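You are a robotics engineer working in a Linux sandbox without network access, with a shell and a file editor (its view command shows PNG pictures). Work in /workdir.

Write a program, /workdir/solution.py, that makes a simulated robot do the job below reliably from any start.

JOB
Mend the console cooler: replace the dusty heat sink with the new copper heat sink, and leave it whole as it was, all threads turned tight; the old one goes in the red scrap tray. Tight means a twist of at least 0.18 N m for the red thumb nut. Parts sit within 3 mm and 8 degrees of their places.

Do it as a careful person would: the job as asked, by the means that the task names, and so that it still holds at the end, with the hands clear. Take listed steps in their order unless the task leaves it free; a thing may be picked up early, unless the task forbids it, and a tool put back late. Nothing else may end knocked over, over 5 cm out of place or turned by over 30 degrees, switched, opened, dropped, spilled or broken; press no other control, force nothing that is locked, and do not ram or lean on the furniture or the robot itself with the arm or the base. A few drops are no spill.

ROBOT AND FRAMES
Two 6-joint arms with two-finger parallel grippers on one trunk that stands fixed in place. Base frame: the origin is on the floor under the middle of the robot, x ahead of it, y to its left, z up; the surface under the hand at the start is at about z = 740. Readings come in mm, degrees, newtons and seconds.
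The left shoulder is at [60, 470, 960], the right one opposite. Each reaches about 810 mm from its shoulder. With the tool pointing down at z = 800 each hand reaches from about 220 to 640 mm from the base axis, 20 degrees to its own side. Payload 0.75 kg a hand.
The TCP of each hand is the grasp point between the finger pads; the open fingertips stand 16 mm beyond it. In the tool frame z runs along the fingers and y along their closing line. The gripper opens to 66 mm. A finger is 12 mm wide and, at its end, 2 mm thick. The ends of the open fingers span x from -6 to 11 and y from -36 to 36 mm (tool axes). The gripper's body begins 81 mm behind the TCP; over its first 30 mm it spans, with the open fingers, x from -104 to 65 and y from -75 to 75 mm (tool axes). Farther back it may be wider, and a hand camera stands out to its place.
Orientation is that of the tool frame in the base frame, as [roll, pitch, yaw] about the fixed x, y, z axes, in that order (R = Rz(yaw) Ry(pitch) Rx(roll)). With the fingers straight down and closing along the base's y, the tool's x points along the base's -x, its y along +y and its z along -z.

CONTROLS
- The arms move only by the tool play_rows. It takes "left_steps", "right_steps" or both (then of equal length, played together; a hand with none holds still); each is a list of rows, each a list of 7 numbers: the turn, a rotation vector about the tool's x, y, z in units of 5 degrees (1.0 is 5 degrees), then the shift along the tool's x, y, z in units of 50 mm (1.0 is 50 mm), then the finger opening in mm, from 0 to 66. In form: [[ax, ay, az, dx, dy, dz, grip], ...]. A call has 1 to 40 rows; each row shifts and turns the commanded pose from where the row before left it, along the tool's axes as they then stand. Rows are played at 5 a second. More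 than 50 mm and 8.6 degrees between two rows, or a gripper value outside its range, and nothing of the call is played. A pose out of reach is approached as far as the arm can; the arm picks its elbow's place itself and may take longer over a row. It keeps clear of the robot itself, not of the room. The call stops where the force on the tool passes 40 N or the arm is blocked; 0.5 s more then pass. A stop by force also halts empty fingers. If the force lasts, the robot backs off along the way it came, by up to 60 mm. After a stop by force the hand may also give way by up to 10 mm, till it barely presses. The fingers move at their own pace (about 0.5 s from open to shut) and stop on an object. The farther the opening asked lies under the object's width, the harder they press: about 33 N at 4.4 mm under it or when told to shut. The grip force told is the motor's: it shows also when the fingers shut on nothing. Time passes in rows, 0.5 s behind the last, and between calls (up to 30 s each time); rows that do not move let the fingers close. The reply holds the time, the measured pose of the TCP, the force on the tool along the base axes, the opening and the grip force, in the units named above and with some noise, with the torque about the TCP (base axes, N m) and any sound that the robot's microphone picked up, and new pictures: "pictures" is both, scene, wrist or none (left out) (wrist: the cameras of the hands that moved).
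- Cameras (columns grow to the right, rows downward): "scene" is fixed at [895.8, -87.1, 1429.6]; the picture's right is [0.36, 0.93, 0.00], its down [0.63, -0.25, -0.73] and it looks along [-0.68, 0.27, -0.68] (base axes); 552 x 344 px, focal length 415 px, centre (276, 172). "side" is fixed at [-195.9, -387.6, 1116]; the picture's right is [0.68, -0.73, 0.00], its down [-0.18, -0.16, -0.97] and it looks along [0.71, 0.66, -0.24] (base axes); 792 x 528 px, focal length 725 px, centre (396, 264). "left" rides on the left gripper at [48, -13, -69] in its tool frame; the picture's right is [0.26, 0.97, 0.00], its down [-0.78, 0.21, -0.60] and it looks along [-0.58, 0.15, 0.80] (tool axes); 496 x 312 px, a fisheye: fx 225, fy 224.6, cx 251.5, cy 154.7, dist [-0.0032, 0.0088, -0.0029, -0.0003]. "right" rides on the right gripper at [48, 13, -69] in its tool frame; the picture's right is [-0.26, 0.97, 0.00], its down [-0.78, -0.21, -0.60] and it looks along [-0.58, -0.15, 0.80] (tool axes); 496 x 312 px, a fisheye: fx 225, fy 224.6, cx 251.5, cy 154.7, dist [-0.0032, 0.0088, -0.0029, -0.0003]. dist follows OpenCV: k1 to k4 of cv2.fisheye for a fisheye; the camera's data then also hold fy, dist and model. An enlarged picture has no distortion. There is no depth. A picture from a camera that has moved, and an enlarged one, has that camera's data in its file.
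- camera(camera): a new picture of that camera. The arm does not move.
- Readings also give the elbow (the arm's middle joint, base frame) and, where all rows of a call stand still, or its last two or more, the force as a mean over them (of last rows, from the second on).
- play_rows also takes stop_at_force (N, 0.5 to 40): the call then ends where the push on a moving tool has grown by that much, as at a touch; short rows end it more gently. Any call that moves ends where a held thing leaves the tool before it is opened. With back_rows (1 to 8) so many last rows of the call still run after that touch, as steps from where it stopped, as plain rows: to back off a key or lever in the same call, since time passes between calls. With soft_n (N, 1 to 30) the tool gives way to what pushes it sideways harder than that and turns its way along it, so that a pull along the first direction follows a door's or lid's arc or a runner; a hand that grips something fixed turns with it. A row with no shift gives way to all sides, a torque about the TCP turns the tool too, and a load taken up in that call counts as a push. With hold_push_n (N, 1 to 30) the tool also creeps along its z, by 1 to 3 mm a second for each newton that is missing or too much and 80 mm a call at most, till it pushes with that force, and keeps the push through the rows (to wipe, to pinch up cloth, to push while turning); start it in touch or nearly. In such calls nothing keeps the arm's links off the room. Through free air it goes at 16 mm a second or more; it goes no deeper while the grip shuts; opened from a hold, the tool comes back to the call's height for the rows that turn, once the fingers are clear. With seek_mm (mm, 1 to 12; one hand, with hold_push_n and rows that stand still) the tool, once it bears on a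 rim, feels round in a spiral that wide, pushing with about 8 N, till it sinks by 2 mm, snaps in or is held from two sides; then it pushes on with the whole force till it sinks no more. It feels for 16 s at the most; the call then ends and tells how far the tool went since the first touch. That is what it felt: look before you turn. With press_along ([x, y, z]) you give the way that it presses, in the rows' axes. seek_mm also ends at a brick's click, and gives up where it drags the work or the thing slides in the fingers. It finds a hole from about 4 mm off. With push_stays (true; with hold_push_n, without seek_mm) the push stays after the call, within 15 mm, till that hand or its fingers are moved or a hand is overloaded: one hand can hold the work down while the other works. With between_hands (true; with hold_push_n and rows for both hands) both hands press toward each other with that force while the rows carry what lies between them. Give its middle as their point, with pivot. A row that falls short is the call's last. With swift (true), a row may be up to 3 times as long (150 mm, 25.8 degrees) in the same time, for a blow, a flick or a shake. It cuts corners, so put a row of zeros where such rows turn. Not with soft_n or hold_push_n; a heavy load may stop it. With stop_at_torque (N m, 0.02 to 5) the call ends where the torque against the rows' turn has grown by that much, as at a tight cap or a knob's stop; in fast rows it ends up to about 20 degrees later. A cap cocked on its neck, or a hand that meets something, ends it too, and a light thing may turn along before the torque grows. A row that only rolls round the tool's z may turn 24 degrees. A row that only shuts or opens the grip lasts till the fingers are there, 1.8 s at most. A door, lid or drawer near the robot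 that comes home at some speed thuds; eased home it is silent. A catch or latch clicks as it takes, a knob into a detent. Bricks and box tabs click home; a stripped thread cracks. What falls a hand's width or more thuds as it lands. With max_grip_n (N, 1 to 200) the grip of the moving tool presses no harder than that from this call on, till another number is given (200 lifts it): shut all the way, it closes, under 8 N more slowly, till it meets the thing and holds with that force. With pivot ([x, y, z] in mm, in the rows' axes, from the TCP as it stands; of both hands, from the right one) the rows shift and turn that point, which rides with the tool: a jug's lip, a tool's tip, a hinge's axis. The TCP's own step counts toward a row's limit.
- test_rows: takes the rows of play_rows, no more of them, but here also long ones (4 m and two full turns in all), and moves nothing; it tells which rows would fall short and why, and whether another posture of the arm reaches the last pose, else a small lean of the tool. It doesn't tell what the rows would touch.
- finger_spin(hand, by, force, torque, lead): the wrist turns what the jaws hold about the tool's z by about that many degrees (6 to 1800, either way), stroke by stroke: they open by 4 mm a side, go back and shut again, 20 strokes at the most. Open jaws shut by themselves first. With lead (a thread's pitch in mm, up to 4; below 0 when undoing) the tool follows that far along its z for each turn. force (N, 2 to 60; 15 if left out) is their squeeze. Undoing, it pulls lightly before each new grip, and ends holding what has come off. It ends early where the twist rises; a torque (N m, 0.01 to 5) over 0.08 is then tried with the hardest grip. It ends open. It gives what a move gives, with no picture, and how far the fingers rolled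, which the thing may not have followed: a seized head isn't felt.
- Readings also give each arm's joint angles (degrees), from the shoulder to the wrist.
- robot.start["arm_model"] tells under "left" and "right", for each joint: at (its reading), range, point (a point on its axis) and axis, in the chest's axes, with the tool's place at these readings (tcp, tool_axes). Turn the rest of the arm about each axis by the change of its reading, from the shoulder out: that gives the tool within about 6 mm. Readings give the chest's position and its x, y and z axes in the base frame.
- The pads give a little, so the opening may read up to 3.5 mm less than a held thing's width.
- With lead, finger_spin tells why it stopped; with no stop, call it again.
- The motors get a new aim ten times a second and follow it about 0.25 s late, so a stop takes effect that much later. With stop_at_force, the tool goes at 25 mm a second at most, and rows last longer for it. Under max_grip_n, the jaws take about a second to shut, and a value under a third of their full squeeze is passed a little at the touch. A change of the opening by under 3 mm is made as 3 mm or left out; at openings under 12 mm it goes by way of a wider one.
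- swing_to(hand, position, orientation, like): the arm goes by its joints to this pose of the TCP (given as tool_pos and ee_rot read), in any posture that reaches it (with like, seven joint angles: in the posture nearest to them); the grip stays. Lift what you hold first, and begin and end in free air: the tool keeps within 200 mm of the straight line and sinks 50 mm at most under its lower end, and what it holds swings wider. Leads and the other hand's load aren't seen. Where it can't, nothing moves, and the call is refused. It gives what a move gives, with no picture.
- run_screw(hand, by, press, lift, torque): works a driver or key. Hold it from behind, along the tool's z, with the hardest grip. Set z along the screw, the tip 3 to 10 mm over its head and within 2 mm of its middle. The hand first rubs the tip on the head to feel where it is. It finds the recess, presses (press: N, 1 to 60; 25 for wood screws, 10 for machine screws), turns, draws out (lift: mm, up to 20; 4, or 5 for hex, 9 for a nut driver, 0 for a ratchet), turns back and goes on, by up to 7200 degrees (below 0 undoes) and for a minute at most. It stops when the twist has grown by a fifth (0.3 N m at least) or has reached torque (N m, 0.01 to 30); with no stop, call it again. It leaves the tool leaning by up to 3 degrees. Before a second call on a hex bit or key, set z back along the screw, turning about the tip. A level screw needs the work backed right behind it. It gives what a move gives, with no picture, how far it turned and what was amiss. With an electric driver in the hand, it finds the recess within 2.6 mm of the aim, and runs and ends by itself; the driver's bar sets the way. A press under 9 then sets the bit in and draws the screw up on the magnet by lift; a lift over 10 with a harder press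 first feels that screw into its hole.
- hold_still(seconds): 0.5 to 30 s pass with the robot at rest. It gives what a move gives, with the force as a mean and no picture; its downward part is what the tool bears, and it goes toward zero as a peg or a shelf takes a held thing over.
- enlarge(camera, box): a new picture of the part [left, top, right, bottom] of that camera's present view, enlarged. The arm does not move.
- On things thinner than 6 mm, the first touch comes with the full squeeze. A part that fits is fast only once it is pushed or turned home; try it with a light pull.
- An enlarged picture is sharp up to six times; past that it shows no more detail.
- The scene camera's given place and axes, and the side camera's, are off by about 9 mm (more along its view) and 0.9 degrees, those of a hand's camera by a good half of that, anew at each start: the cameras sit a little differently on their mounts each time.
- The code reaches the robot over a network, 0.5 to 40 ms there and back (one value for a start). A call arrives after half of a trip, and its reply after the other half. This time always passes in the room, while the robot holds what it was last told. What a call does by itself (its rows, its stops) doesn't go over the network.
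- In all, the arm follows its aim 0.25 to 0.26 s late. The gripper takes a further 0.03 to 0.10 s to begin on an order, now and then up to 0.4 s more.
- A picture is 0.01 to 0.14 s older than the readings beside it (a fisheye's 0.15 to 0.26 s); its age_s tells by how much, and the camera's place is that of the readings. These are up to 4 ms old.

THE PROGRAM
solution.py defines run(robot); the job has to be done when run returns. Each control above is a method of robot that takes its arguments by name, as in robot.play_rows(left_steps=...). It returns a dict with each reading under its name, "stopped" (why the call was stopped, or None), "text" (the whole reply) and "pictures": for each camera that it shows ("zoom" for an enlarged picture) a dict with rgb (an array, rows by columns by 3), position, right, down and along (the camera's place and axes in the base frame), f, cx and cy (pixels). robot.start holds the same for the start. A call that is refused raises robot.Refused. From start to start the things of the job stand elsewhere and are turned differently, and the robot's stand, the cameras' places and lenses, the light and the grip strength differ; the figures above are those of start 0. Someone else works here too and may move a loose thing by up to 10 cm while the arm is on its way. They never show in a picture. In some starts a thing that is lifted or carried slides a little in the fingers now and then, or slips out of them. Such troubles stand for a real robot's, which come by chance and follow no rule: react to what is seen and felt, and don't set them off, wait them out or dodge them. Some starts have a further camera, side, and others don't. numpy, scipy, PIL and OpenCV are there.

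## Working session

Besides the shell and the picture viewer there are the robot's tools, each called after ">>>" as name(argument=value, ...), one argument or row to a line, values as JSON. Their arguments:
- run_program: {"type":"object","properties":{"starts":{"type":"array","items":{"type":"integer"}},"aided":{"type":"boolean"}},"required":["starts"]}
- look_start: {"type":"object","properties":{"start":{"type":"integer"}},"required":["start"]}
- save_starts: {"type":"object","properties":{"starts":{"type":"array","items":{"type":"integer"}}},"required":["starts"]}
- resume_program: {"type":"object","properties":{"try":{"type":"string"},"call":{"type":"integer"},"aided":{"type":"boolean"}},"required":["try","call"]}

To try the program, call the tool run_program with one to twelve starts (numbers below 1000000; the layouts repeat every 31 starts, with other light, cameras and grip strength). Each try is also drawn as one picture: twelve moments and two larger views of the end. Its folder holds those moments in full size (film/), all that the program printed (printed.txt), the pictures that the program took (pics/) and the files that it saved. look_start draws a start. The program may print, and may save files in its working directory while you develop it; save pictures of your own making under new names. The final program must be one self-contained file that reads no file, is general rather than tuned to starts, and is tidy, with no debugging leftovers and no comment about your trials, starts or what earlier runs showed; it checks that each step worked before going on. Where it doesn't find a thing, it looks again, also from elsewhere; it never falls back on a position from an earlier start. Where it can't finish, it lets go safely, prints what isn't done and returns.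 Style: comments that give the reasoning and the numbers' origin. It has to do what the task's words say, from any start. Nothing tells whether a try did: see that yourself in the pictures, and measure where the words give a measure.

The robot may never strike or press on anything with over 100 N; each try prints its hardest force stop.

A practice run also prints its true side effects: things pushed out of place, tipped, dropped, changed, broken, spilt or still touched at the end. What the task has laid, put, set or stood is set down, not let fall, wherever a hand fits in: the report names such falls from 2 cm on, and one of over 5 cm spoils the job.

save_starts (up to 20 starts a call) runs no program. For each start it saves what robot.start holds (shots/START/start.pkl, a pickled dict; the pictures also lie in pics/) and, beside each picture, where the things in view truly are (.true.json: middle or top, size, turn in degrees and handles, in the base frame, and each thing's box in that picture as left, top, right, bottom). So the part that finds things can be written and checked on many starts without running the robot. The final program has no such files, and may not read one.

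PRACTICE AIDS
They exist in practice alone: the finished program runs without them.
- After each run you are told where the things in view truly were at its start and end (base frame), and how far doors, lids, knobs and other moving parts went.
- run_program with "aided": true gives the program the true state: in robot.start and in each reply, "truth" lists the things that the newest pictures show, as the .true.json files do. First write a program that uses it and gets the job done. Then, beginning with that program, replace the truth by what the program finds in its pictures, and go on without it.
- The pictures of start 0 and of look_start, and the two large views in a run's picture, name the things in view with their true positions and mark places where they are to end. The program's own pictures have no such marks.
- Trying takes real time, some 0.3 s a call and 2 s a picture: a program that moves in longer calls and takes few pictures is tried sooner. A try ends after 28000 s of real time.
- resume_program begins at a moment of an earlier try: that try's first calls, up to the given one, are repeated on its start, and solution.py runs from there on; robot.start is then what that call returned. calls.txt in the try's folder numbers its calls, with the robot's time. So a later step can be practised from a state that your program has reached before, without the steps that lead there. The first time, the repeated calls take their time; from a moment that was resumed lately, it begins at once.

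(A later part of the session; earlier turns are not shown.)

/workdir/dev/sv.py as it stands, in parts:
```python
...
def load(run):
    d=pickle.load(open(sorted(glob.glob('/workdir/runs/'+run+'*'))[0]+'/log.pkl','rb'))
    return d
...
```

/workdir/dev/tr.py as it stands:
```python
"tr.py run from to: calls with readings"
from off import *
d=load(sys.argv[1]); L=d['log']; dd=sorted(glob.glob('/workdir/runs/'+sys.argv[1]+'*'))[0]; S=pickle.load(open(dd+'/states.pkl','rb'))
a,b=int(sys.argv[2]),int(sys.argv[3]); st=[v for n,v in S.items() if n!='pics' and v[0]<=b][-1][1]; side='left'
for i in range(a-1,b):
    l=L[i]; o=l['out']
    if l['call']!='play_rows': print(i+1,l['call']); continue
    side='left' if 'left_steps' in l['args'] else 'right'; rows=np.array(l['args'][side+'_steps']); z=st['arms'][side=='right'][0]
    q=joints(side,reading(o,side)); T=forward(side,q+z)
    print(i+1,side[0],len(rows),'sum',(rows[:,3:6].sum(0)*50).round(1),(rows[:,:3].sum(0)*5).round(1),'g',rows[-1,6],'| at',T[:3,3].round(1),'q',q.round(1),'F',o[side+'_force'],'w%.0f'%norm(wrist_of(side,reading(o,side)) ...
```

>>> run_program(
  starts=[310,312,314,316,318,319,321,327,328,335,337,340],
  aided=true,
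)

```text
start 310: the program ran to its end; ended at 1194 s after 914 calls; force stops 0; side effects: none; picture: runs/051_start310/film.png
truly, at the start (base frame, mm): open games console middle [369.0, 101.0, 801.0], turned -86.0 degrees; copper heat sink middle [449.0, -75.0, 768.0], turned -17.0 degrees; blue air collar middle [374.0, 102.0, 813.0], turned -86.0 degrees; processor fan middle [374.0, 102.0, 822.0], turned -86.0 degrees; clamp bar middle [374.0, 102.0, 834.0], turned -86.0 degrees; red thumb nut middle [371.0, 149.0, 846.0], turned -86.0 degrees; red thumb nut middle [377.0, 54.0, 846.0], turned -86.0 degrees; dusty heat sink middle [374.0, 102.0, 787.0], turned -86.0 degrees; scrap tray top [416.0, 305.0, 756.0], turned -91.0 degrees; beige job board middle [356.0, 62.0, 746.0], turned -91.0 degrees; red scrap tray middle [416.0, 305.0, 766.0], turned -91.0 degrees; console cooler leaflet middle [635.0, 13.0, 873.0], turned -102.0 degrees
truly, at the end (base frame, mm): open games console middle [363.0, 105.0, 801.0], turned -88.0 degrees; copper heat sink middle [368.0, 105.0, 787.0], turned 92.0 degrees; blue air collar middle [368.0, 105.0, 813.0], turned -87.0 degrees; processor fan middle [369.0, 104.0, 822.0], turned -87.0 degrees; clamp bar middle [368.0, 105.0, 834.0], turned -87.0 degrees; red thumb nut middle [366.0, 153.0, 846.0], turned -3.0 degrees; red thumb nut middle [370.0, 57.0, 846.0], turned -74.0 degrees; dusty heat sink middle [419.0, 304.0, 772.0], turned -31.0 degrees; scrap tray top [416.0, 306.0, 756.0], turned -91.0 degrees; red scrap tray middle [416.0, 306.0, 766.0], turned -91.0 degrees
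done
cpu 65.973105867

start 312: the program ran to its end; ended at 1743 s after 1299 calls; force stops 0; side effects: none; picture: runs/051_start312/film.png
truly, at the start (base frame, mm): open games console middle [355.0, -2.0, 801.0], turned -91.0 degrees; copper heat sink middle [398.0, -171.0, 768.0], turned 10.0 degrees; blue air collar middle [360.0, -2.0, 813.0], turned -91.0 degrees; processor fan middle [360.0, -2.0, 822.0], turned -91.0 degrees; clamp bar middle [360.0, -2.0, 834.0], turned -91.0 degrees; red thumb nut middle [361.0, 46.0, 846.0], turned -91.0 degrees; red thumb nut middle [358.0, -50.0, 846.0], turned -91.0 degrees; dusty heat sink middle [360.0, -2.0, 787.0], turned -91.0 degrees; scrap tray top [455.0, 241.0, 756.0], turned -96.0 degrees; beige job board middle [375.0, 3.0, 746.0], turned -96.0 degrees; red scrap tray middle [455.0, 241.0, 766.0], turned -96.0 degrees; console cooler leaflet middle [677.0, 8.0, 873.0], turned -93.0 degrees
truly, at the end (base frame, mm): open games console middle [346.0, -2.0, 801.0], turned -91.0 degrees; copper heat sink middle [352.0, -2.0, 787.0], turned 89.0 degrees; blue air collar middle [352.0, -3.0, 813.0], turned -91.0 degrees; processor fan middle [351.0, -3.0, 822.0], turned -91.0 degrees; clamp bar middle [351.0, -2.0, 834.0], turned -91.0 degrees; red thumb nut middle [352.0, 45.0, 846.0], turned 62.0 degrees; red thumb nut middle [350.0, -51.0, 847.0], turned 143.0 degrees; dusty heat sink middle [457.0, 242.0, 772.0], turned -36.0 degrees; scrap tray top [455.0, 241.0, 756.0], turned -96.0 degrees; red scrap tray middle [455.0, 241.0, 766.0], turned -96.0 degrees
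Trying again: the clamp bar is not where it was
Trying again: the air collar is not where it was
done
cpu 81.183933405

start 314: the program ran to its end; ended at 1416 s after 1130 calls; force stops 0; side effects: none; picture: runs/051_start314/film.png
truly, at the start (base frame, mm): open games console middle [375.0, 58.0, 801.0], turned -79.0 degrees; copper heat sink middle [458.0, -110.0, 768.0], turned -177.0 degrees; blue air collar middle [380.0, 59.0, 813.0], turned -79.0 degrees; processor fan middle [380.0, 59.0, 822.0], turned -79.0 degrees; clamp bar middle [380.0, 59.0, 834.0], turned -79.0 degrees; red thumb nut middle [371.0, 106.0, 846.0], turned -79.0 degrees; red thumb nut middle [388.0, 12.0, 846.0], turned -79.0 degrees; dusty heat sink middle [380.0, 59.0, 787.0], turned -79.0 degrees; scrap tray top [438.0, 266.0, 756.0], turned -90.0 degrees; red scrap tray middle [438.0, 266.0, 766.0], turned -90.0 degrees; beige job board middle [382.0, 22.0, 746.0], turned -90.0 degrees; console cooler leaflet middle [643.0, 88.0, 873.0], turned -92.0 degrees
truly, at the end (base frame, mm): open games console middle [370.0, 60.0, 801.0], turned -81.0 degrees; copper heat sink middle [375.0, 61.0, 787.0], turned 99.0 degrees; blue air collar middle [375.0, 60.0, 813.0], turned -81.0 degrees; processor fan middle [375.0, 61.0, 822.0], turned -81.0 degrees; clamp bar middle [375.0, 61.0, 834.0], turned -81.0 degrees; red thumb nut middle [367.0, 109.0, 846.0], turned 12.0 degrees; red thumb nut middle [383.0, 14.0, 846.0], turned 78.0 degrees; dusty heat sink middle [437.0, 266.0, 772.0], turned -30.0 degrees; scrap tray top [438.0, 266.0, 756.0], turned -90.0 degrees; red scrap tray middle [438.0, 266.0, 766.0], turned -90.0 degrees
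Trying again: the second thumb nut is stuck above the bar
done
cpu 62.800927654

start 316: the program ran to its end; ended at 1216 s after 962 calls; force stops 0; side effects: none; picture: runs/051_start316/film.png
truly, at the start (base frame, mm): open games console middle [354.0, -159.0, 801.0], turned -142.0 degrees; copper heat sink middle [266.0, -387.0, 768.0], turned -118.0 degrees; blue air collar middle [357.0, -163.0, 813.0], turned -142.0 degrees; processor fan middle [357.0, -163.0, 822.0], turned -142.0 degrees; clamp bar middle [357.0, -163.0, 834.0], turned -142.0 degrees; red thumb nut middle [395.0, -134.0, 846.0], turned -142.0 degrees; red thumb nut middle [319.0, -193.0, 846.0], turned -142.0 degrees; dusty heat sink middle [357.0, -163.0, 787.0], turned -142.0 degrees; scrap tray top [574.0, -12.0, 756.0], turned -136.0 degrees; beige job board middle [360.0, -144.0, 746.0], turned -136.0 degrees; red scrap tray middle [574.0, -12.0, 766.0], turned -136.0 degrees; console cooler leaflet middle [630.0, -347.0, 873.0], turned -124.0 degrees
truly, at the end (base frame, mm): open games console middle [353.0, -162.0, 801.0], turned -142.0 degrees; copper heat sink middle [356.0, -166.0, 787.0], turned -143.0 degrees; blue air collar middle [356.0, -166.0, 813.0], turned -143.0 degrees; processor fan middle [356.0, -165.0, 822.0], turned -143.0 degrees; clamp bar middle [356.0, -166.0, 834.0], turned -143.0 degrees; red thumb nut middle [394.0, -136.0, 846.0], turned -52.0 degrees; red thumb nut middle [318.0, -195.0, 846.0], turned 67.0 degrees; dusty heat sink middle [578.0, -9.0, 772.0], turned 58.0 degrees; scrap tray top [574.0, -12.0, 756.0], turned -136.0 degrees; beige job board middle [360.0, -144.0, 746.0], turned -136.0 degrees;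 console cooler leaflet middle [630.0, -347.0, 873.0], turned -124.0 degrees
Trying again: the copper heat sink is not where it was
done
cpu 56.59067623

start 318: the program ran to its end; ended at 1162 s after 900 calls; force stops 0; side effects: none; picture: runs/051_start318/film.png
truly, at the start (base frame, mm): open games console middle [370.0, -171.0, 801.0], turned -124.0 degrees; copper heat sink middle [293.0, -453.0, 768.0], turned -117.0 degrees; blue air collar middle [374.0, -174.0, 813.0], turned -124.0 degrees; processor fan middle [374.0, -174.0, 822.0], turned -124.0 degrees; clamp bar middle [374.0, -174.0, 834.0], turned -124.0 degrees; red thumb nut middle [401.0, -134.0, 846.0], turned -124.0 degrees; red thumb nut middle [348.0, -214.0, 846.0], turned -124.0 degrees; dusty heat sink middle [374.0, -174.0, 787.0], turned -124.0 degrees; scrap tray top [588.0, -36.0, 756.0], turned -132.0 degrees; console cooler leaflet middle [625.0, -352.0, 873.0], turned -123.0 degrees; beige job board middle [383.0, -181.0, 746.0], turned -132.0 degrees; red scrap tray middle [588.0, -36.0, 766.0], turned -132.0 degrees
truly, at the end (base frame, mm): open games console middle [367.0, -173.0, 801.0], turned -123.0 degrees; copper heat sink middle [372.0, -176.0, 787.0], turned -123.0 degrees; blue air collar middle [372.0, -176.0, 813.0], turned -123.0 degrees; processor fan middle [373.0, -176.0, 822.0], turned -123.0 degrees; clamp bar middle [372.0, -176.0, 834.0], turned -123.0 degrees; red thumb nut middle [398.0, -135.0, 846.0], turned -128.0 degrees; red thumb nut middle [345.0, -216.0, 846.0], turned 179.0 degrees; dusty heat sink middle [591.0, -35.0, 772.0], turned 62.0 degrees; scrap tray top [588.0, -36.0, 756.0], turned -132.0 degrees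; beige job board middle [382.0, -181.0, 746.0], turned -132.0 degrees; console cooler leaflet middle [625.0, -352.0, 873.0], turned -123.0 degrees
done
cpu 49.632417078

start 319: the program ran to its end; ended at 1304 s after 975 calls; force stops 0; side effects: none; picture: runs/051_start319/film.png
truly, at the start (base frame, mm): open games console middle [376.0, 65.0, 801.0], turned -82.0 degrees; copper heat sink middle [484.0, -102.0, 768.0], turned -66.0 degrees; blue air collar middle [381.0, 66.0, 813.0], turned -82.0 degrees; processor fan middle [381.0, 66.0, 822.0], turned -82.0 degrees; clamp bar middle [381.0, 66.0, 834.0], turned -82.0 degrees; red thumb nut middle [374.0, 113.0, 846.0], turned -82.0 degrees; red thumb nut middle [388.0, 18.0, 846.0], turned -82.0 degrees; dusty heat sink middle [381.0, 66.0, 787.0], turned -82.0 degrees; scrap tray top [411.0, 257.0, 756.0], turned -85.0 degrees; red scrap tray middle [411.0, 257.0, 766.0], turned -85.0 degrees; beige job board middle [379.0, 8.0, 746.0], turned -85.0 degrees; console cooler leaflet middle [670.0, 2.0, 873.0], turned -85.0 degrees
truly, at the end (base frame, mm): open games console middle [373.0, 67.0, 801.0], turned -83.0 degrees; copper heat sink middle [378.0, 68.0, 787.0], turned 97.0 degrees; blue air collar middle [378.0, 67.0, 813.0], turned -83.0 degrees; processor fan middle [379.0, 67.0, 822.0], turned -83.0 degrees; clamp bar middle [378.0, 68.0, 834.0], turned -82.0 degrees; red thumb nut middle [371.0, 116.0, 846.0], turned -1.0 degrees; red thumb nut middle [384.0, 20.0, 846.0], turned 74.0 degrees; dusty heat sink middle [413.0, 257.0, 772.0], turned -24.0 degrees; scrap tray top [411.0, 258.0, 756.0], turned -85.0 degrees; red scrap tray middle [411.0,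 258.0, 766.0], turned -85.0 degrees
done
cpu 59.836881999

start 321: the program ran to its end; ended at 1457 s after 1108 calls; force stops 0; side effects: none; picture: runs/051_start321/film.png
truly, at the start (base frame, mm): open games console middle [372.0, 8.0, 801.0], turned -105.0 degrees; copper heat sink middle [493.0, -239.0, 766.0], turned 120.0 degrees; blue air collar middle [377.0, 6.0, 813.0], turned -105.0 degrees; processor fan middle [377.0, 6.0, 822.0], turned -105.0 degrees; clamp bar middle [377.0, 6.0, 834.0], turned -105.0 degrees; red thumb nut middle [389.0, 53.0, 846.0], turned -105.0 degrees; red thumb nut middle [365.0, -40.0, 846.0], turned -105.0 degrees; dusty heat sink middle [377.0, 6.0, 787.0], turned -105.0 degrees; scrap tray top [461.0, 256.0, 756.0], turned -95.0 degrees; beige job board middle [385.0, 17.0, 746.0], turned -95.0 degrees; red scrap tray middle [461.0, 256.0, 766.0], turned -95.0 degrees; console cooler leaflet middle [654.0, 31.0, 873.0], turned -90.0 degrees
truly, at the end (base frame, mm): open games console middle [366.0, 6.0, 801.0], turned -105.0 degrees; copper heat sink middle [371.0, 5.0, 787.0], turned -105.0 degrees; blue air collar middle [371.0, 5.0, 813.0], turned -105.0 degrees; processor fan middle [372.0, 5.0, 822.0], turned -105.0 degrees; clamp bar middle [371.0, 5.0, 834.0], turned -105.0 degrees; red thumb nut middle [383.0, 51.0, 846.0], turned -62.0 degrees; red thumb nut middle [358.0, -41.0, 846.0], turned 89.0 degrees; dusty heat sink middle [461.0, 256.0, 772.0], turned -35.0 degrees; scrap tray top [461.0, 256.0, 756.0], turned -95.0 degrees; red scrap tray middle [461.0, 256.0, 766.0], turned -95.0 degrees
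Trying again: the clamp bar is not where it was
done
cpu 89.019829153

start 327: the program ran to its end; ended at 1256 s after 935 calls; force stops 0; side effects: console sink old was dropped, not set down; picture: runs/051_start327/film.png
truly, at the start (base frame, mm): open games console middle [361.0, -135.0, 801.0], turned -133.0 degrees; copper heat sink middle [258.0, -270.0, 768.0], turned -37.0 degrees; blue air collar middle [365.0, -138.0, 813.0], turned -133.0 degrees; processor fan middle [365.0, -138.0, 822.0], turned -133.0 degrees; clamp bar middle [365.0, -138.0, 834.0], turned -133.0 degrees; red thumb nut middle [397.0, -103.0, 846.0], turned -133.0 degrees; red thumb nut middle [332.0, -174.0, 846.0], turned -133.0 degrees; dusty heat sink middle [365.0, -138.0, 787.0], turned -133.0 degrees; scrap tray top [553.0, -36.0, 756.0], turned -135.0 degrees; beige job board middle [340.0, -169.0, 746.0], turned -135.0 degrees; red scrap tray middle [553.0, -36.0, 766.0], turned -135.0 degrees; console cooler leaflet middle [562.0, -399.0, 873.0], turned -152.0 degrees
truly, at the end (base frame, mm): open games console middle [360.0, -136.0, 801.0], turned -133.0 degrees; copper heat sink middle [364.0, -139.0, 787.0], turned 47.0 degrees; blue air collar middle [364.0, -139.0, 813.0], turned -133.0 degrees; processor fan middle [365.0, -139.0, 822.0], turned -133.0 degrees; clamp bar middle [365.0, -140.0, 834.0], turned -133.0 degrees; red thumb nut middle [397.0, -104.0, 846.0], turned 93.0 degrees; red thumb nut middle [331.0, -175.0, 846.0], turned -24.0 degrees; dusty heat sink middle [554.0, -33.0, 772.0], turned 165.0 degrees; scrap tray top [553.0, -34.0, 756.0], turned -135.0 degrees; console cooler leaflet middle [562.0, -399.0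, 873.0], turned -152.0 degrees; beige job board middle [340.0, -169.0, 746.0], turned -135.0 degrees
Trying again: the dusty heat sink is not where it was
done
cpu 70.87420188200001

start 328: the program ran to its end; ended at 1526 s after 1239 calls; force stops 0; side effects: none; picture: runs/051_start328/film.png
truly, at the start (base frame, mm): open games console middle [455.0, 58.0, 801.0], turned -86.0 degrees; copper heat sink middle [534.0, -161.0, 768.0], turned -96.0 degrees; blue air collar middle [460.0, 58.0, 813.0], turned -86.0 degrees; processor fan middle [460.0, 58.0, 822.0], turned -86.0 degrees; clamp bar middle [460.0, 58.0, 834.0], turned -86.0 degrees; red thumb nut middle [457.0, 106.0, 846.0], turned -86.0 degrees; red thumb nut middle [464.0, 10.0, 846.0], turned -86.0 degrees; dusty heat sink middle [460.0, 58.0, 787.0], turned -86.0 degrees; scrap tray top [517.0, 301.0, 756.0], turned -91.0 degrees; beige job board middle [459.0, 56.0, 746.0], turned -91.0 degrees; red scrap tray middle [517.0, 301.0, 766.0], turned -91.0 degrees
truly, at the end (base frame, mm): open games console middle [444.0, 58.0, 801.0], turned -86.0 degrees; copper heat sink middle [449.0, 59.0, 787.0], turned -86.0 degrees; blue air collar middle [449.0, 58.0, 813.0], turned -86.0 degrees; processor fan middle [449.0, 58.0, 822.0], turned -86.0 degrees; clamp bar middle [448.0, 58.0, 834.0], turned -86.0 degrees; red thumb nut middle [445.0, 107.0, 846.0], turned -68.0 degrees; red thumb nut middle [452.0, 11.0, 846.0], turned -85.0 degrees; dusty heat sink middle [517.0, 300.0, 772.0], turned -16.0 degrees; scrap tray top [517.0, 301.0, 756.0], turned -91.0 degrees; red scrap tray middle [517.0, 301.0, 766.0], turned -91.0 degrees
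Trying again: the fingers slid off the second thumb nut
Trying again: the second thumb nut is still on its thread
Trying again: the fan is not where it was
Trying again: the fingers slid off the second thumb nut
done
cpu 71.40396104599999

start 335: the program ran to its end; ended at 1163 s after 878 calls; force stops 0; side effects: none; picture: runs/051_start335/film.png
truly, at the start (base frame, mm): open games console middle [351.0, -133.0, 801.0], turned -138.0 degrees; copper heat sink middle [244.0, -445.0, 768.0], turned 140.0 degrees; blue air collar middle [355.0, -136.0, 813.0], turned -138.0 degrees; processor fan middle [355.0, -136.0, 822.0], turned -138.0 degrees; clamp bar middle [355.0, -136.0, 834.0], turned -138.0 degrees; red thumb nut middle [390.0, -104.0, 846.0], turned -138.0 degrees; red thumb nut middle [319.0, -169.0, 846.0], turned -138.0 degrees; dusty heat sink middle [355.0, -136.0, 787.0], turned -138.0 degrees; scrap tray top [540.0, -41.0, 756.0], turned -134.0 degrees; red scrap tray middle [540.0, -41.0, 766.0], turned -134.0 degrees; beige job board middle [331.0, -181.0, 746.0], turned -134.0 degrees; console cooler leaflet middle [569.0, -383.0, 873.0], turned -134.0 degrees
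truly, at the end (base frame, mm): open games console middle [349.0, -134.0, 801.0], turned -138.0 degrees; copper heat sink middle [353.0, -138.0, 787.0], turned -138.0 degrees; blue air collar middle [352.0, -138.0, 813.0], turned -138.0 degrees; processor fan middle [352.0, -137.0, 822.0], turned -138.0 degrees; clamp bar middle [354.0, -138.0, 834.0], turned -138.0 degrees; red thumb nut middle [388.0, -106.0, 846.0], turned 46.0 degrees; red thumb nut middle [317.0, -170.0, 846.0], turned 73.0 degrees; dusty heat sink middle [540.0, -39.0, 772.0], turned 17.0 degrees; scrap tray top [540.0, -41.0, 756.0], turned -133.0 degrees; console cooler leaflet middle [569.0, -383.0, 873.0], turned -134.0 degrees; beige job board middle [332.0, -181.0, 746.0], turned -134.0 degrees
done
cpu 51.132030277

start 337: the program ran to its end; ended at 1336 s after 984 calls; force stops 0; side effects: none; picture: runs/051_start337/film.png
truly, at the start (base frame, mm): open games console middle [344.0, -25.0, 801.0], turned -94.0 degrees; copper heat sink middle [445.0, -221.0, 768.0], turned -3.0 degrees; blue air collar middle [349.0, -25.0, 813.0], turned -94.0 degrees; processor fan middle [349.0, -25.0, 822.0], turned -94.0 degrees; clamp bar middle [349.0, -25.0, 834.0], turned -94.0 degrees; red thumb nut middle [352.0, 23.0, 846.0], turned -94.0 degrees; red thumb nut middle [345.0, -73.0, 846.0], turned -94.0 degrees; dusty heat sink middle [349.0, -25.0, 787.0], turned -94.0 degrees; scrap tray top [398.0, 238.0, 756.0], turned -89.0 degrees; red scrap tray middle [398.0, 238.0, 766.0], turned -89.0 degrees; beige job board middle [348.0, -8.0, 746.0], turned -89.0 degrees; console cooler leaflet middle [643.0, -23.0, 873.0], turned -89.0 degrees
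truly, at the end (base frame, mm): open games console middle [342.0, -26.0, 801.0], turned -94.0 degrees; copper heat sink middle [347.0, -26.0, 787.0], turned 86.0 degrees; blue air collar middle [348.0, -26.0, 813.0], turned -95.0 degrees; processor fan middle [348.0, -26.0, 822.0], turned -95.0 degrees; clamp bar middle [347.0, -27.0, 834.0], turned -94.0 degrees; red thumb nut middle [351.0, 22.0, 846.0], turned 57.0 degrees; red thumb nut middle [343.0, -74.0, 846.0], turned 90.0 degrees; dusty heat sink middle [403.0, 236.0, 772.0], turned -29.0 degrees; scrap tray top [398.0, 237.0, 756.0], turned -89.0 degrees; red scrap tray middle [398.0, 237.0, 766.0], turned -89.0 degrees
Trying again: the first thumb nut is not where it was
done
cpu 55.420172776

start 340: the program ran to its end; ended at 1231 s after 977 calls; force stops 0; side effects: none; picture: runs/051_start340/film.png
truly, at the start (base frame, mm): open games console middle [405.0, -120.0, 801.0], turned -114.0 degrees; copper heat sink middle [354.0, -320.0, 768.0], turned 79.0 degrees; blue air collar middle [409.0, -122.0, 813.0], turned -114.0 degrees; processor fan middle [409.0, -122.0, 822.0], turned -114.0 degrees; clamp bar middle [409.0, -122.0, 834.0], turned -114.0 degrees; red thumb nut middle [428.0, -78.0, 846.0], turned -114.0 degrees; red thumb nut middle [390.0, -166.0, 846.0], turned -114.0 degrees; dusty heat sink middle [409.0, -122.0, 787.0], turned -114.0 degrees; scrap tray top [595.0, 49.0, 756.0], turned -126.0 degrees; beige job board middle [406.0, -116.0, 746.0], turned -126.0 degrees; red scrap tray middle [595.0, 49.0, 766.0], turned -126.0 degrees
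truly, at the end (base frame, mm): open games console middle [398.0, -126.0, 801.0], turned -116.0 degrees; copper heat sink middle [403.0, -128.0, 787.0], turned 64.0 degrees; blue air collar middle [403.0, -128.0, 813.0], turned -116.0 degrees; processor fan middle [403.0, -128.0, 822.0], turned -116.0 degrees; clamp bar middle [402.0, -128.0, 834.0], turned -115.0 degrees; red thumb nut middle [424.0, -85.0, 846.0], turned 85.0 degrees; red thumb nut middle [382.0, -172.0, 846.0], turned -60.0 degrees; dusty heat sink middle [599.0, 46.0, 772.0], turned -126.0 degrees; scrap tray top [595.0, 49.0, 756.0], turned -126.0 degrees; console cooler leaflet middle [608.0, -374.0, 873.0], turned -133.0 degrees; beige job board middle [405.0, -116.0, 746.0], turned -126.0 degrees
Trying again: the clamp bar is not where it was
done
cpu 58.112584782
```

```bash
cd /workdir/runs; awk '/STEP put the dusty/,/STEP fit the copper/' 051_start327/log.txt | cut -c1-330; cat 051_start327/printed.txt; ls 051_start327
```

```text
 341   529 STEP put the dusty heat sink in the tray
 341   529   plan dusty heat sink right lean 21 [560. -37. 756.] 60 True
 346   535   fit p47 console 0.80 697 moved [ 0.2 -0.1 -0.5 -0.1 -0.   0.1]
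 350   539   lower None 2:1.6(0.0,0.5)4 0:0.5(0.2,0.4)4
 352   541   grip 53.5 18.5 [1.4, 2.1, 0.4] [ 376.5 -134.   808.6]
 353   542   lift miss [-0.3 -0.2 -1.3] [0.5, 0.3, -6.1] 53.5
 354   544   lift miss [-0.3 -0.  -3.5] [2.9, 1.7, -8.0] 53.5
 355   545   lift miss [-1.8 -1.6 -4.2] [8.1, 10.8, -6.9] 53.5
 356   546   lift miss [-0.9 -0.9 -2.5] [4.6, 5.2, -6.3] 53.5
 358   554    TEXT stopped in row 26 (right hand): the held thing left the tool; the commanded pose is now the measured one []
 358   554 RECOVER the dusty heat sink is not where it was | console 361 -135 801 y-133 t0; copper 258 -270 768 y-37 t0; collar 508 -238 750 y-134 t0; fan 258 -366 759 y-45 t0; bar 316 -616 744 y46 t0; nut 427 -298 747 y118 t0; nut 373 -651 747 y-58 t0; dusty  559 -24 772 y113 t0; tray 554 -34 766 y-135 t0
 363   563   cand p48 dusty heat sink [('0.35', 563, -25), ('0.30', 408, 149), ('0.30', 360, 74), ('0.27', 386, 113), ('0.26', 450, 160)]
 365   566   fit p49 dusty heat sink 0.70 1023 moved [ 0.6 -2.6  2.7 -0.2 -0.  -1.6]
 365   566   plan dusty heat sink right lean 24 [560. -37. 756.] 165 True
 369   576   fit p50 dusty heat sink 0.78 892 moved [-1.9  0.8  0.1  0.2  0.7 -0.1]
 372   580   fit p51 dusty heat sink 0.78 891 moved [-0.8  0.2  0.3 -0.1  1.   0. ]
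 376   584   lower None 2:2.2(-0.2,1.5)1 0:0.2(0.0,0.6)2
 378   587   grip 53.5 19.2 [3.2, 3.1, 0.3] [555.9 -30.8 792.5]
 379   588   lift miss [-1.9 -1.3 -2.5] [5.0, 3.6, -5.4] 53.5
 380   589   lift miss [-0.8 -0.2 -5.6] [15.6, 14.2, -6.4] 53.5
 381   590   lift miss [-1.6 -2.6 -6.6] [-1.8, -1.0, -6.5] 53.5
 382   592   lift miss [ -4.3  -4.2 -13.5] [6.6, 6.6, -7.6] 53.5
 387   605   held p52 dusty heat sink 0.77 860 moved [-0.2 -4.9 -1.4 -3.6  0.5  0. ]
 389   606   fit p53 scrap tray 0.94 41 moved [ 0.2 -0.3 -0.1 -0.2 -0.5 -0. ]
 395   612   lower None 37:34.7(-0.6,-1.5)2 29:26.6(0.1,-1.1)1 21:16.3(-0.6,-1.9)1 13:6.2(-1.5,-2.7)0 5:1.3(0.7,-1.0)1
 400   618   lower -0.2 2:-0.4(-0.5,-1.4)-3 -1:-0.5(1.0,-0.3)3 -4:-0.6(1.5,-0.0)3 -7:-0.2(3.1,1.5)6 -10:-0.4(2.7,1.3)-2
 404   622   fit p54 scrap tray 0.97 92 moved [ 1.4  1.7 -1.2  0.1 -0.   0. ]
 406   623   fit p55 dusty heat sink 0.76 891 moved [ 2.8  0.4 -1.6  0.5 -3.8  0.2]
 406   623 STEP fit the copper heat sink
Trying again: the dusty heat sink is not where it was
done
cpu 70.87420188200001
calls.txt
film
film.png
log.pkl
log.txt
pics
printed.txt
solution.py
states.pkl
```

```bash
cd /workdir/runs; grep -E "STEP|RECOVER|twist|TEXT" 051_start312/log.txt | cut -c1-260
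```

```text
   0     0 STEP look the workplace over
  90   137 STEP take off the first thumb nut
 205   313 STEP take off the second thumb nut
 297   456 STEP take off the clamp bar
 313   475    TEXT stopped in row 4 (right hand): the held thing left the tool; the commanded pose is now the measured one []
 313   475 RECOVER the clamp bar is not where it was | console 353 -1 801 y-91 t0; copper 398 -171 768 y10 t0; collar 358 -1 813 y-91 t0; fan 358 -1 822 y-91 t0; bar 358 -1 834 y-90 t0; nut 464 139 759 y-152 t0; nut 373 -348 747 y51 t0; dusty  358 -1 787 y-91 
 356   522 STEP take off the fan
 389   564 STEP take off the air collar
 424   608 STEP put the dusty heat sink in the tray
 466   657 STEP fit the copper heat sink
 503   702 STEP fit the air collar
 507   708 RECOVER the air collar is not where it was | console 353 -1 801 y-91 t0; copper 358 -1 787 y89 t0; collar 560 -365 750 y-99 t0; fan 527 -153 747 y-6 t0; bar 340 -250 756 y-6 t0; nut 464 139 759 y-152 t0; nut 373 -348 747 y51 t0; dusty  457 242 772 y
 566   774 STEP fit the fan
 605   819 STEP fit the clamp bar
 645   863 STEP screw on the first thumb nut
 766  1022   twist first thumb nut -163:0.02 -160:0.04 -157:0.06 -153:0.08 -141:0.09 -129:0.10 -117:0.09 -105:0.11 -93:0.11 -81:0.11 -69:0.11 -57:0.09 -45:0.05 -33:0.10 -21:0.08 -9:0.07 3:0.09 15:0.07 27:0.07
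 766  1022 STEP screw on the second thumb nut
 888  1181   twist second thumb nut -164:0.05 -161:0.09 -158:0.08 -154:0.07 -142:0.11 -130:0.08 -118:0.10 -106:0.07 -94:0.11 -82:0.07 -70:0.09 -58:0.11 -46:0.09 -34:0.05 -22:0.06 -10:0.08 2:0.07 14:0.08 26:0.08
 888  1181 STEP tighten the thumb nuts
 910  1207   twist second thumb nut -163:0.04 -160:0.05 -157:0.01 -152:0.03 -140:0.05 -128:0.04 -116:0.04 -104:0.03
 934  1240   twist first thumb nut -163:0.01 -160:0.03 -157:0.02 -152:0.07 -140:0.06 -128:0.07 -116:0.08 -104:0.08
 958  1273   twist second thumb nut -163:0.04 -160:0.06 -157:-0.00 -152:0.03 -141:0.05 -128:0.02 -117:0.06 -105:0.06
 987  1310   twist first thumb nut -163:0.01 -160:0.01 -157:0.02 -152:0.04 -140:0.03 -128:0.03 -117:0.07 -105:0.09
1011  1343   twist second thumb nut -163:0.04 -160:0.01 -157:0.04 -153:0.08 -141:0.07 -129:0.09 -117:0.08 -105:0.06
1043  1384   twist first thumb nut -163:0.03 -160:0.02 -157:0.04 -153:0.16 -148:0.17 -144:0.19 -138:0.16 -133:0.19 -129:0.22 -124:0.23 -119:0.28 -114:0.28 -109:0.26 -104:0.29
1068  1419   twist second thumb nut -163:0.00 -161:0.04 -158:0.04 -154:0.09 -142:0.09 -130:0.11 -118:0.13 -113:0.14 -108:0.14
1091  1452   twist first thumb nut -163:0.02 -160:0.01 -157:0.04 -154:0.20 -149:0.16 -143:0.15 -139:0.27 -135:0.34
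1118  1488   twist second thumb nut -163:0.04 -161:0.05 -158:0.05 -153:0.11 -141:0.08 -129:0.13 -124:0.14 -120:0.13 -115:0.18 -109:0.15 -105:0.20
1143  1522   twist first thumb nut -164:0.03 -160:0.03 -157:-0.03 -154:0.28 -149:0.23 -143:0.10 -138:0.21 -134:0.34
1173  1563   twist second thumb nut -163:0.06 -161:0.06 -157:0.01 -153:0.16 -148:0.18 -143:0.14 -138:0.19 -133:0.14 -128:0.18 -123:0.16 -118:0.18 -113:0.21 -109:0.23 -103:0.22
1195  1594   twist first thumb nut -164:0.06 -160:0.01 -157:0.01 -155:0.37
1224  1634   twist second thumb nut -163:0.04 -160:-0.01 -157:0.05 -154:0.21 -148:0.12 -144:0.13 -139:0.18 -134:0.26 -129:0.27 -124:0.27 -119:0.24 -114:0.24 -109:0.24
1244  1663   twist first thumb nut -163:0.02 -160:0.02 -157:0.00 -154:0.32
1271  1700   twist second thumb nut -163:0.03 -160:0.04 -158:0.07 -153:0.11 -142:0.25 -138:0.30 -133:0.32 -128:0.34
1291  1729   twist first thumb nut -163:0.03 -160:0.01 -157:0.00 -154:0.31
1291  1729 STEP check the scrap tray
```

```bash
cd /workdir/dev; python3 tr.py 051_start327 352 402 | cut -c1-210; python3 - <<'EOF'
from off import *
d=load('051_start327'); L=d['log']
print(L[357]['out']['text'][:1200]); print(len(L[357]['args']['right_steps']))
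for i in (351,355,356,357,358,359,377,381,383,395,399,400,401):
    t=L[i]['out'].get('truth') or []; t=t['things'] if isinstance(t,dict) else t
    print(i+1,L[i]['out'].get('time'),[(x['centre'],x['yaw'],x['tilt']) for x in t if 'dusty' in x['name']])
EOF
```

```text
352 r 3 sum [0.3 0.2 0.3] [-0.   0.2  0. ] g 0.0 | at [ 376.5 -134.   808.6] q [46.6 46.9 67.9  0.7 87.5  1.3] F [1.4, 2.1, 0.4] w533 53.5 
353 r 2 sum [  1.1   0.1 -11. ] [-0.  -0.9 -0. ] g 0.0 | at [ 376.2 -134.2  810.3] q [46.6 46.8 67.7  0.7 87.9  1.3] F [0.5, 0.3, -6.1] w534 53.5 
354 r 3 sum [ 1.5 -0.1 -3.7] [ 0. -0. -0.] g 0.0 | at [ 376.2 -134.1  812. ] q [46.6 46.9 67.4  0.6 88.5  1.3] F [2.9, 1.7, -8.0] w535 53.5 
355 r 4 sum [ 4.1 -0.9 -0.1] [-0.   0.7  0.4] g 0.0 | at [ 374.7 -135.7  815.3] q [46.6 46.3 67.8  0.7 88.9  1.5] F [8.1, 10.8, -6.9] w534 53.5 
356 r 4 sum [  1.8  -0.  -13.8] [-0.  -0.7 -0.4] g 0.0 | at [ 375.6 -135.   828. ] q [46.5 45.4 66.9  0.8 90.7  1.3] F [4.6, 5.2, -6.3] w536 53.5 
357 swing_to
358 r 28 sum [-50.  118.8 -23.3] [-30.1   0.5 165.4] g 0.0 | at [544.6 -51.7 908.8] q [ 38.2  54.6  32.9   8.9  76.2 153.9] F [-12.0, -9.3, -3.1] w595 0.2 stopped in row 26 (right hand): the held
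359 r 1 sum [0. 0. 0.] [0. 0. 0.] g 12.2 | at [544.3 -51.8 908.9] q [ 38.2  54.5  33.2   8.9  76.  153.9] F [-10.6, -8.5, -2.0] w595 12.2 
360 swing_to
361 r 30 sum [   4.8  -61.4 -161.8] [   5.2   -3.9 -158.5] g 66.0 | at [ 465.1 -117.7 1044.4] q [40.9 29.6 50.9  0.7 89.2 -0.1] F [15.1, 12.3, 6.0] w570 65.8 
362 hold_still
363 camera
364 hold_still
365 enlarge
366 swing_to
367 r 26 sum [-54.3 -52.3 237.7] [   9.     3.3 -160.6] g 66.0 | at [555.5 -28.4 841. ] q [  44.1   59.6   37.4   -9.    62.1 -154.3] F [2.2, 1.5, 3.8] w590 65.8 
368 hold_still
369 enlarge
370 r 3 sum [-11.    5.   29.2] [-0.2 -0.1  0.5] g 66.0 | at [555.7 -28.4 809.4] q [  44.    62.    38.6   -9.1   58.7 -153.5] F [2.0, 2.2, 2.3] w589 65.8 
371 hold_still
372 enlarge
373 r 2 sum [-2.8  1.1  6.7] [-0.   0.1  0. ] g 66.0 | at [556.3 -29.5 800.9] q [  43.9   62.4   39.6   -9.2   57.2 -153.2] F [4.0, 3.3, 3.2] w587 65.8 
374 r 1 sum [-1.6  0.2  3.8] [-0.1  0.1 -0.1] g 66.0 | at [557.4 -30.4 797.9] q [  43.8   62.5   40.    -9.6   56.6 -153.1] F [2.9, 1.9, 3.4] w587 65.8 
375 r 3 sum [ 2.2 -5.5 -1.1] [0.7 0.6 0.1] g 66.0 | at [556.5 -28.3 794.8] q [  44.    63.    39.6   -9.3   56.5 -152.9] F [-7.6, -7.4, 1.4] w587 65.8 
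376 r 2 sum [-3.1  5.4  4. ] [-0.6 -0.5 -0.5] g 66.0 | at [556.7 -29.3 792.8] q [  43.9   63.1   39.9   -9.5   56.2 -153.4] F [2.0, 1.6, 2.3] w587 65.8 
377 r 1 sum [ 5.2 -3.6 -7.8] [ 0.5  0.6 -0. ] g 66.0 | at [556.  -30.1 792.5] q [  43.9   63.    40.    -9.6   56.4 -153.3] F [1.6, 0.2, -1.0] w587 65.8 
378 r 3 sum [-1.   0.5 -0.1] [-0.2 -0.2  0. ] g 0.0 | at [555.9 -30.8 792.5] q [  43.9   63.1   39.6   -9.6   57.  -153.5] F [3.2, 3.1, 0.3] w587 53.5 
379 r 2 sum [  7.4  -1.3 -12.3] [ 0.3  0.5 -0.1] g 0.0 | at [554.  -32.1 793.1] q [  43.9   63.1   39.4   -9.5   58.  -153.6] F [5.0, 3.6, -5.4] w588 53.5 
380 r 4 sum [ 3.4  1.4 -3. ] [0.1 0.4 0.2] g 0.0 | at [555.1 -31.  793.9] q [  43.9   63.    39.5   -9.3   57.4 -153.9] F [15.6, 14.2, -6.4] w588 53.5 
381 r 5 sum [ 0.5  1.1 -4.2] [-0.4 -0.3  0.3] g 0.0 | at [554.3 -33.4 797. ] q [  43.9   63.    38.7   -9.3   59.2 -153.7] F [-1.8, -1.0, -6.5] w589 53.5 
382 r 5 sum [-2.5 -2.5 -7.1] [ 0.1 -0.9 -0.7] g 0.0 | at [551.6 -35.1 801. ] q [  44.    62.2   39.5   -9.4   59.8 -154. ] F [6.6, 6.6, -7.6] w588 53.5 
383 swing_to
384 r 40 sum [  46.     0.8 -101.9] [ -5.1  -1.1 261.7] g 0.0 | at [549.  -50.1 907.3] q [37.1 55.2 32.7 12.2 75.  92.6] F [7.1, 4.9, 0.5] w595 53.5 
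385 r 9 sum [-20.6   8.5  59.2] [ 1.7  2.7 50.5] g 0.0 | at [556.2 -47.6 850.9] q [ 35.7  59.4  35.8  17.   68.3 138.7] F [0.3, 0.6, 1.2] w592 53.5 
386 hold_still
387 enlarge
388 hold_still
389 enlarge
390 r 1 sum [ 5.  -2.6 -6.6] [-4.7 -2.3 -1.6] g 0.0 | at [553.1 -44.9 844.1] q [ 37.7  59.5  36.   11.1  67.6 141.4] F [13.8, 10.8, -1.7] w592 53.5 
391 r 3 sum [-14.9  -0.7  24.4] [ 1.1 -1.2  0.3] g 0.0 | at [553.8 -49.3 831.8] q [ 37.4  59.3  38.8  11.1  65.2 140.6] F [2.2, 2.5, 1.9] w588 53.5 
392 r 3 sum [1.2 1.6 3.9] [-0.4  0.6 -0.1] g 0.0 | at [554.5 -48.9 823.7] q [ 37.4  60.3  38.5  11.2  64.7 140.6] F [-11.7, -8.7, 0.9] w589 53.5 
393 r 3 sum [-6.8 -2.4 11. ] [ 0.4 -0.6  0.1] g 0.0 | at [553.8 -49.7 813.5] q [ 37.4  61.   39.   11.2  63.9 140.3] F [-4.1, -2.6, 1.4] w588 53.5 
394 r 3 sum [-1.5 -2.3  7.9] [ 0.1  0.  -0.2] g 0.0 | at [552.8 -50.5 803.3] q [ 37.4  61.5  39.8  11.3  62.8 140. ] F [-11.0, -8.1, 0.3] w587 53.5 
395 r 3 sum [-0.9  0.7  5.9] [-0.2  0.3 -0. ] g 0.0 | at [555.1 -48.8 798.4] q [ 37.4  62.   39.9  11.4  61.4 140. ] F [3.7, 3.7, 0.6] w587 53.5 
396 r 1 sum [  6.4   1.4 -12.4] [-0.5  0.8 -0.2] g 0.0 | at [553.8 -49.2 796.8] q [ 37.4  62.1  40.1  11.5  61.4 139.8] F [16.7, 12.9, -2.6] w587 53.5 
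397 r 2 sum [-6.4 -0.6 16. ] [ 0.3 -0.5  0.3] g 0.0 | at [555.4 -48.1 796.6] q [ 37.4  62.   40.4  11.6  60.6 139.7] F [-8.2, -6.4, 3.2] w586 53.5 
398 r 3 sum [-2.5 -1.7  2.9] [ 0.4 -0.5  0. ] g 0.0 | at [555.9 -47.8 796.5] q [ 37.3  62.1  40.2  11.9  60.5 139.7] F [-10.1, -7.7, 2.8] w587 53.5 
399 r 3 sum [0.3 1.6 2.7] [-0.4  0.4  0.1] g 0.0 | at [557.5 -46.3 796.9] q [ 37.4  62.3  40.   11.8  60.  139.8] F [-7.9, -5.5, 5.7] w587 53.5 
400 r 1 sum [  5.9   4.2 -12.3] [-0.8  0.8 -0. ] g 0.0 | at [557.1 -46.5 796.7] q [ 37.3  62.2  40.1  11.9  60.1 139.8] F [5.1, 5.0, -2.0] w587 53.5 
401 r 1 sum [0. 0. 0.] [0. 0. 0.] g 66.0 | at [557.9 -45.7 797.5] q [ 37.3  62.4  39.7  12.   60.2 139.6] F [5.1, 4.5, 0.1] w587 65.5 
402 r 5 sum [ 16.2   3.1 -33.7] [-0.4  0.9 -0.3] g 66.0 | at [556.5 -46.9 819.1] q [ 37.4  61.   38.1  11.5  63.8 140.4] F [0.5, 1.5, -5.1] w589 65.5 
time: 553.7
left_tool_pos: [295.4, 381.3, 1059.4]
left_ee_rot: [-179.7, 0.9, 159.3]
left_force: [0.7, 0.8, 0.3]
left_wrist_torque: [0.02, 0.01, 0.02]
left_opening: 66.0
left_gripper_force: 0.0
left_joint angles: [20.4, -21.0, 0.0, 111.4, 0.3, 88.7, -0.4]
left_elbow: [12.0, 488.1, 1261.1]
right_tool_pos: [540.5, -54.1, 908.5]
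right_ee_rot: [-179.0, -18.5, 63.2]
right_force: [-12.0, -9.3, -3.1]
right_wrist_torque: [0.04, -0.18, 0.0]
right_opening: 0.2
right_gripper_force: 0.1
right_joint angles: [38.2, 54.5, 0.0, 33.3, 8.9, 75.9, 153.9]
right_elbow: [279.0, -298.0, 1086.0]
right joints allow a turn about the tool's z of: [20.0, -330.0]
chest position: [-0.0, -0.1, 960.1]
chest axes: [[1.0, 0.0, 0.0], [0.0, 1.0, 0.0], [0.0, 0.0, 1.0]]
stopped in row 26 (right hand): the held thing left the tool; the commanded pose is now the measured one
28
352 541.4 [([364.0, -138.0, 787.0], -133.0, 0)]
356 546.1 [([363.0, -140.0, 807.0], -133.0, 0)]
357 546.9 [([363.0, -140.0, 807.0], -133.0, 0)]
358 553.7 [([559.0, -24.0, 772.0], 113.0, 0)]
359 554.9 [([559.0, -24.0, 772.0], 113.0, 0)]
360 555.6 [([559.0, -24.0, 772.0], 113.0, 0)]
378 586.7 [([559.0, -24.0, 772.0], 113.0, 0)]
382 592.0 [([555.0, -29.0, 781.0], 113.0, 2)]
384 601.4 [([544.0, -37.0, 884.0], -147.0, 19)]
396 613.3 [([552.0, -36.0, 774.0], 165.0, 3)]
400 617.6 [([555.0, -33.0, 774.0], 165.0, 3)]
401 619.3 [([554.0, -33.0, 772.0], 165.0, 0)]
402 620.8 [([554.0, -33.0, 772.0], 165.0, 0)]
```

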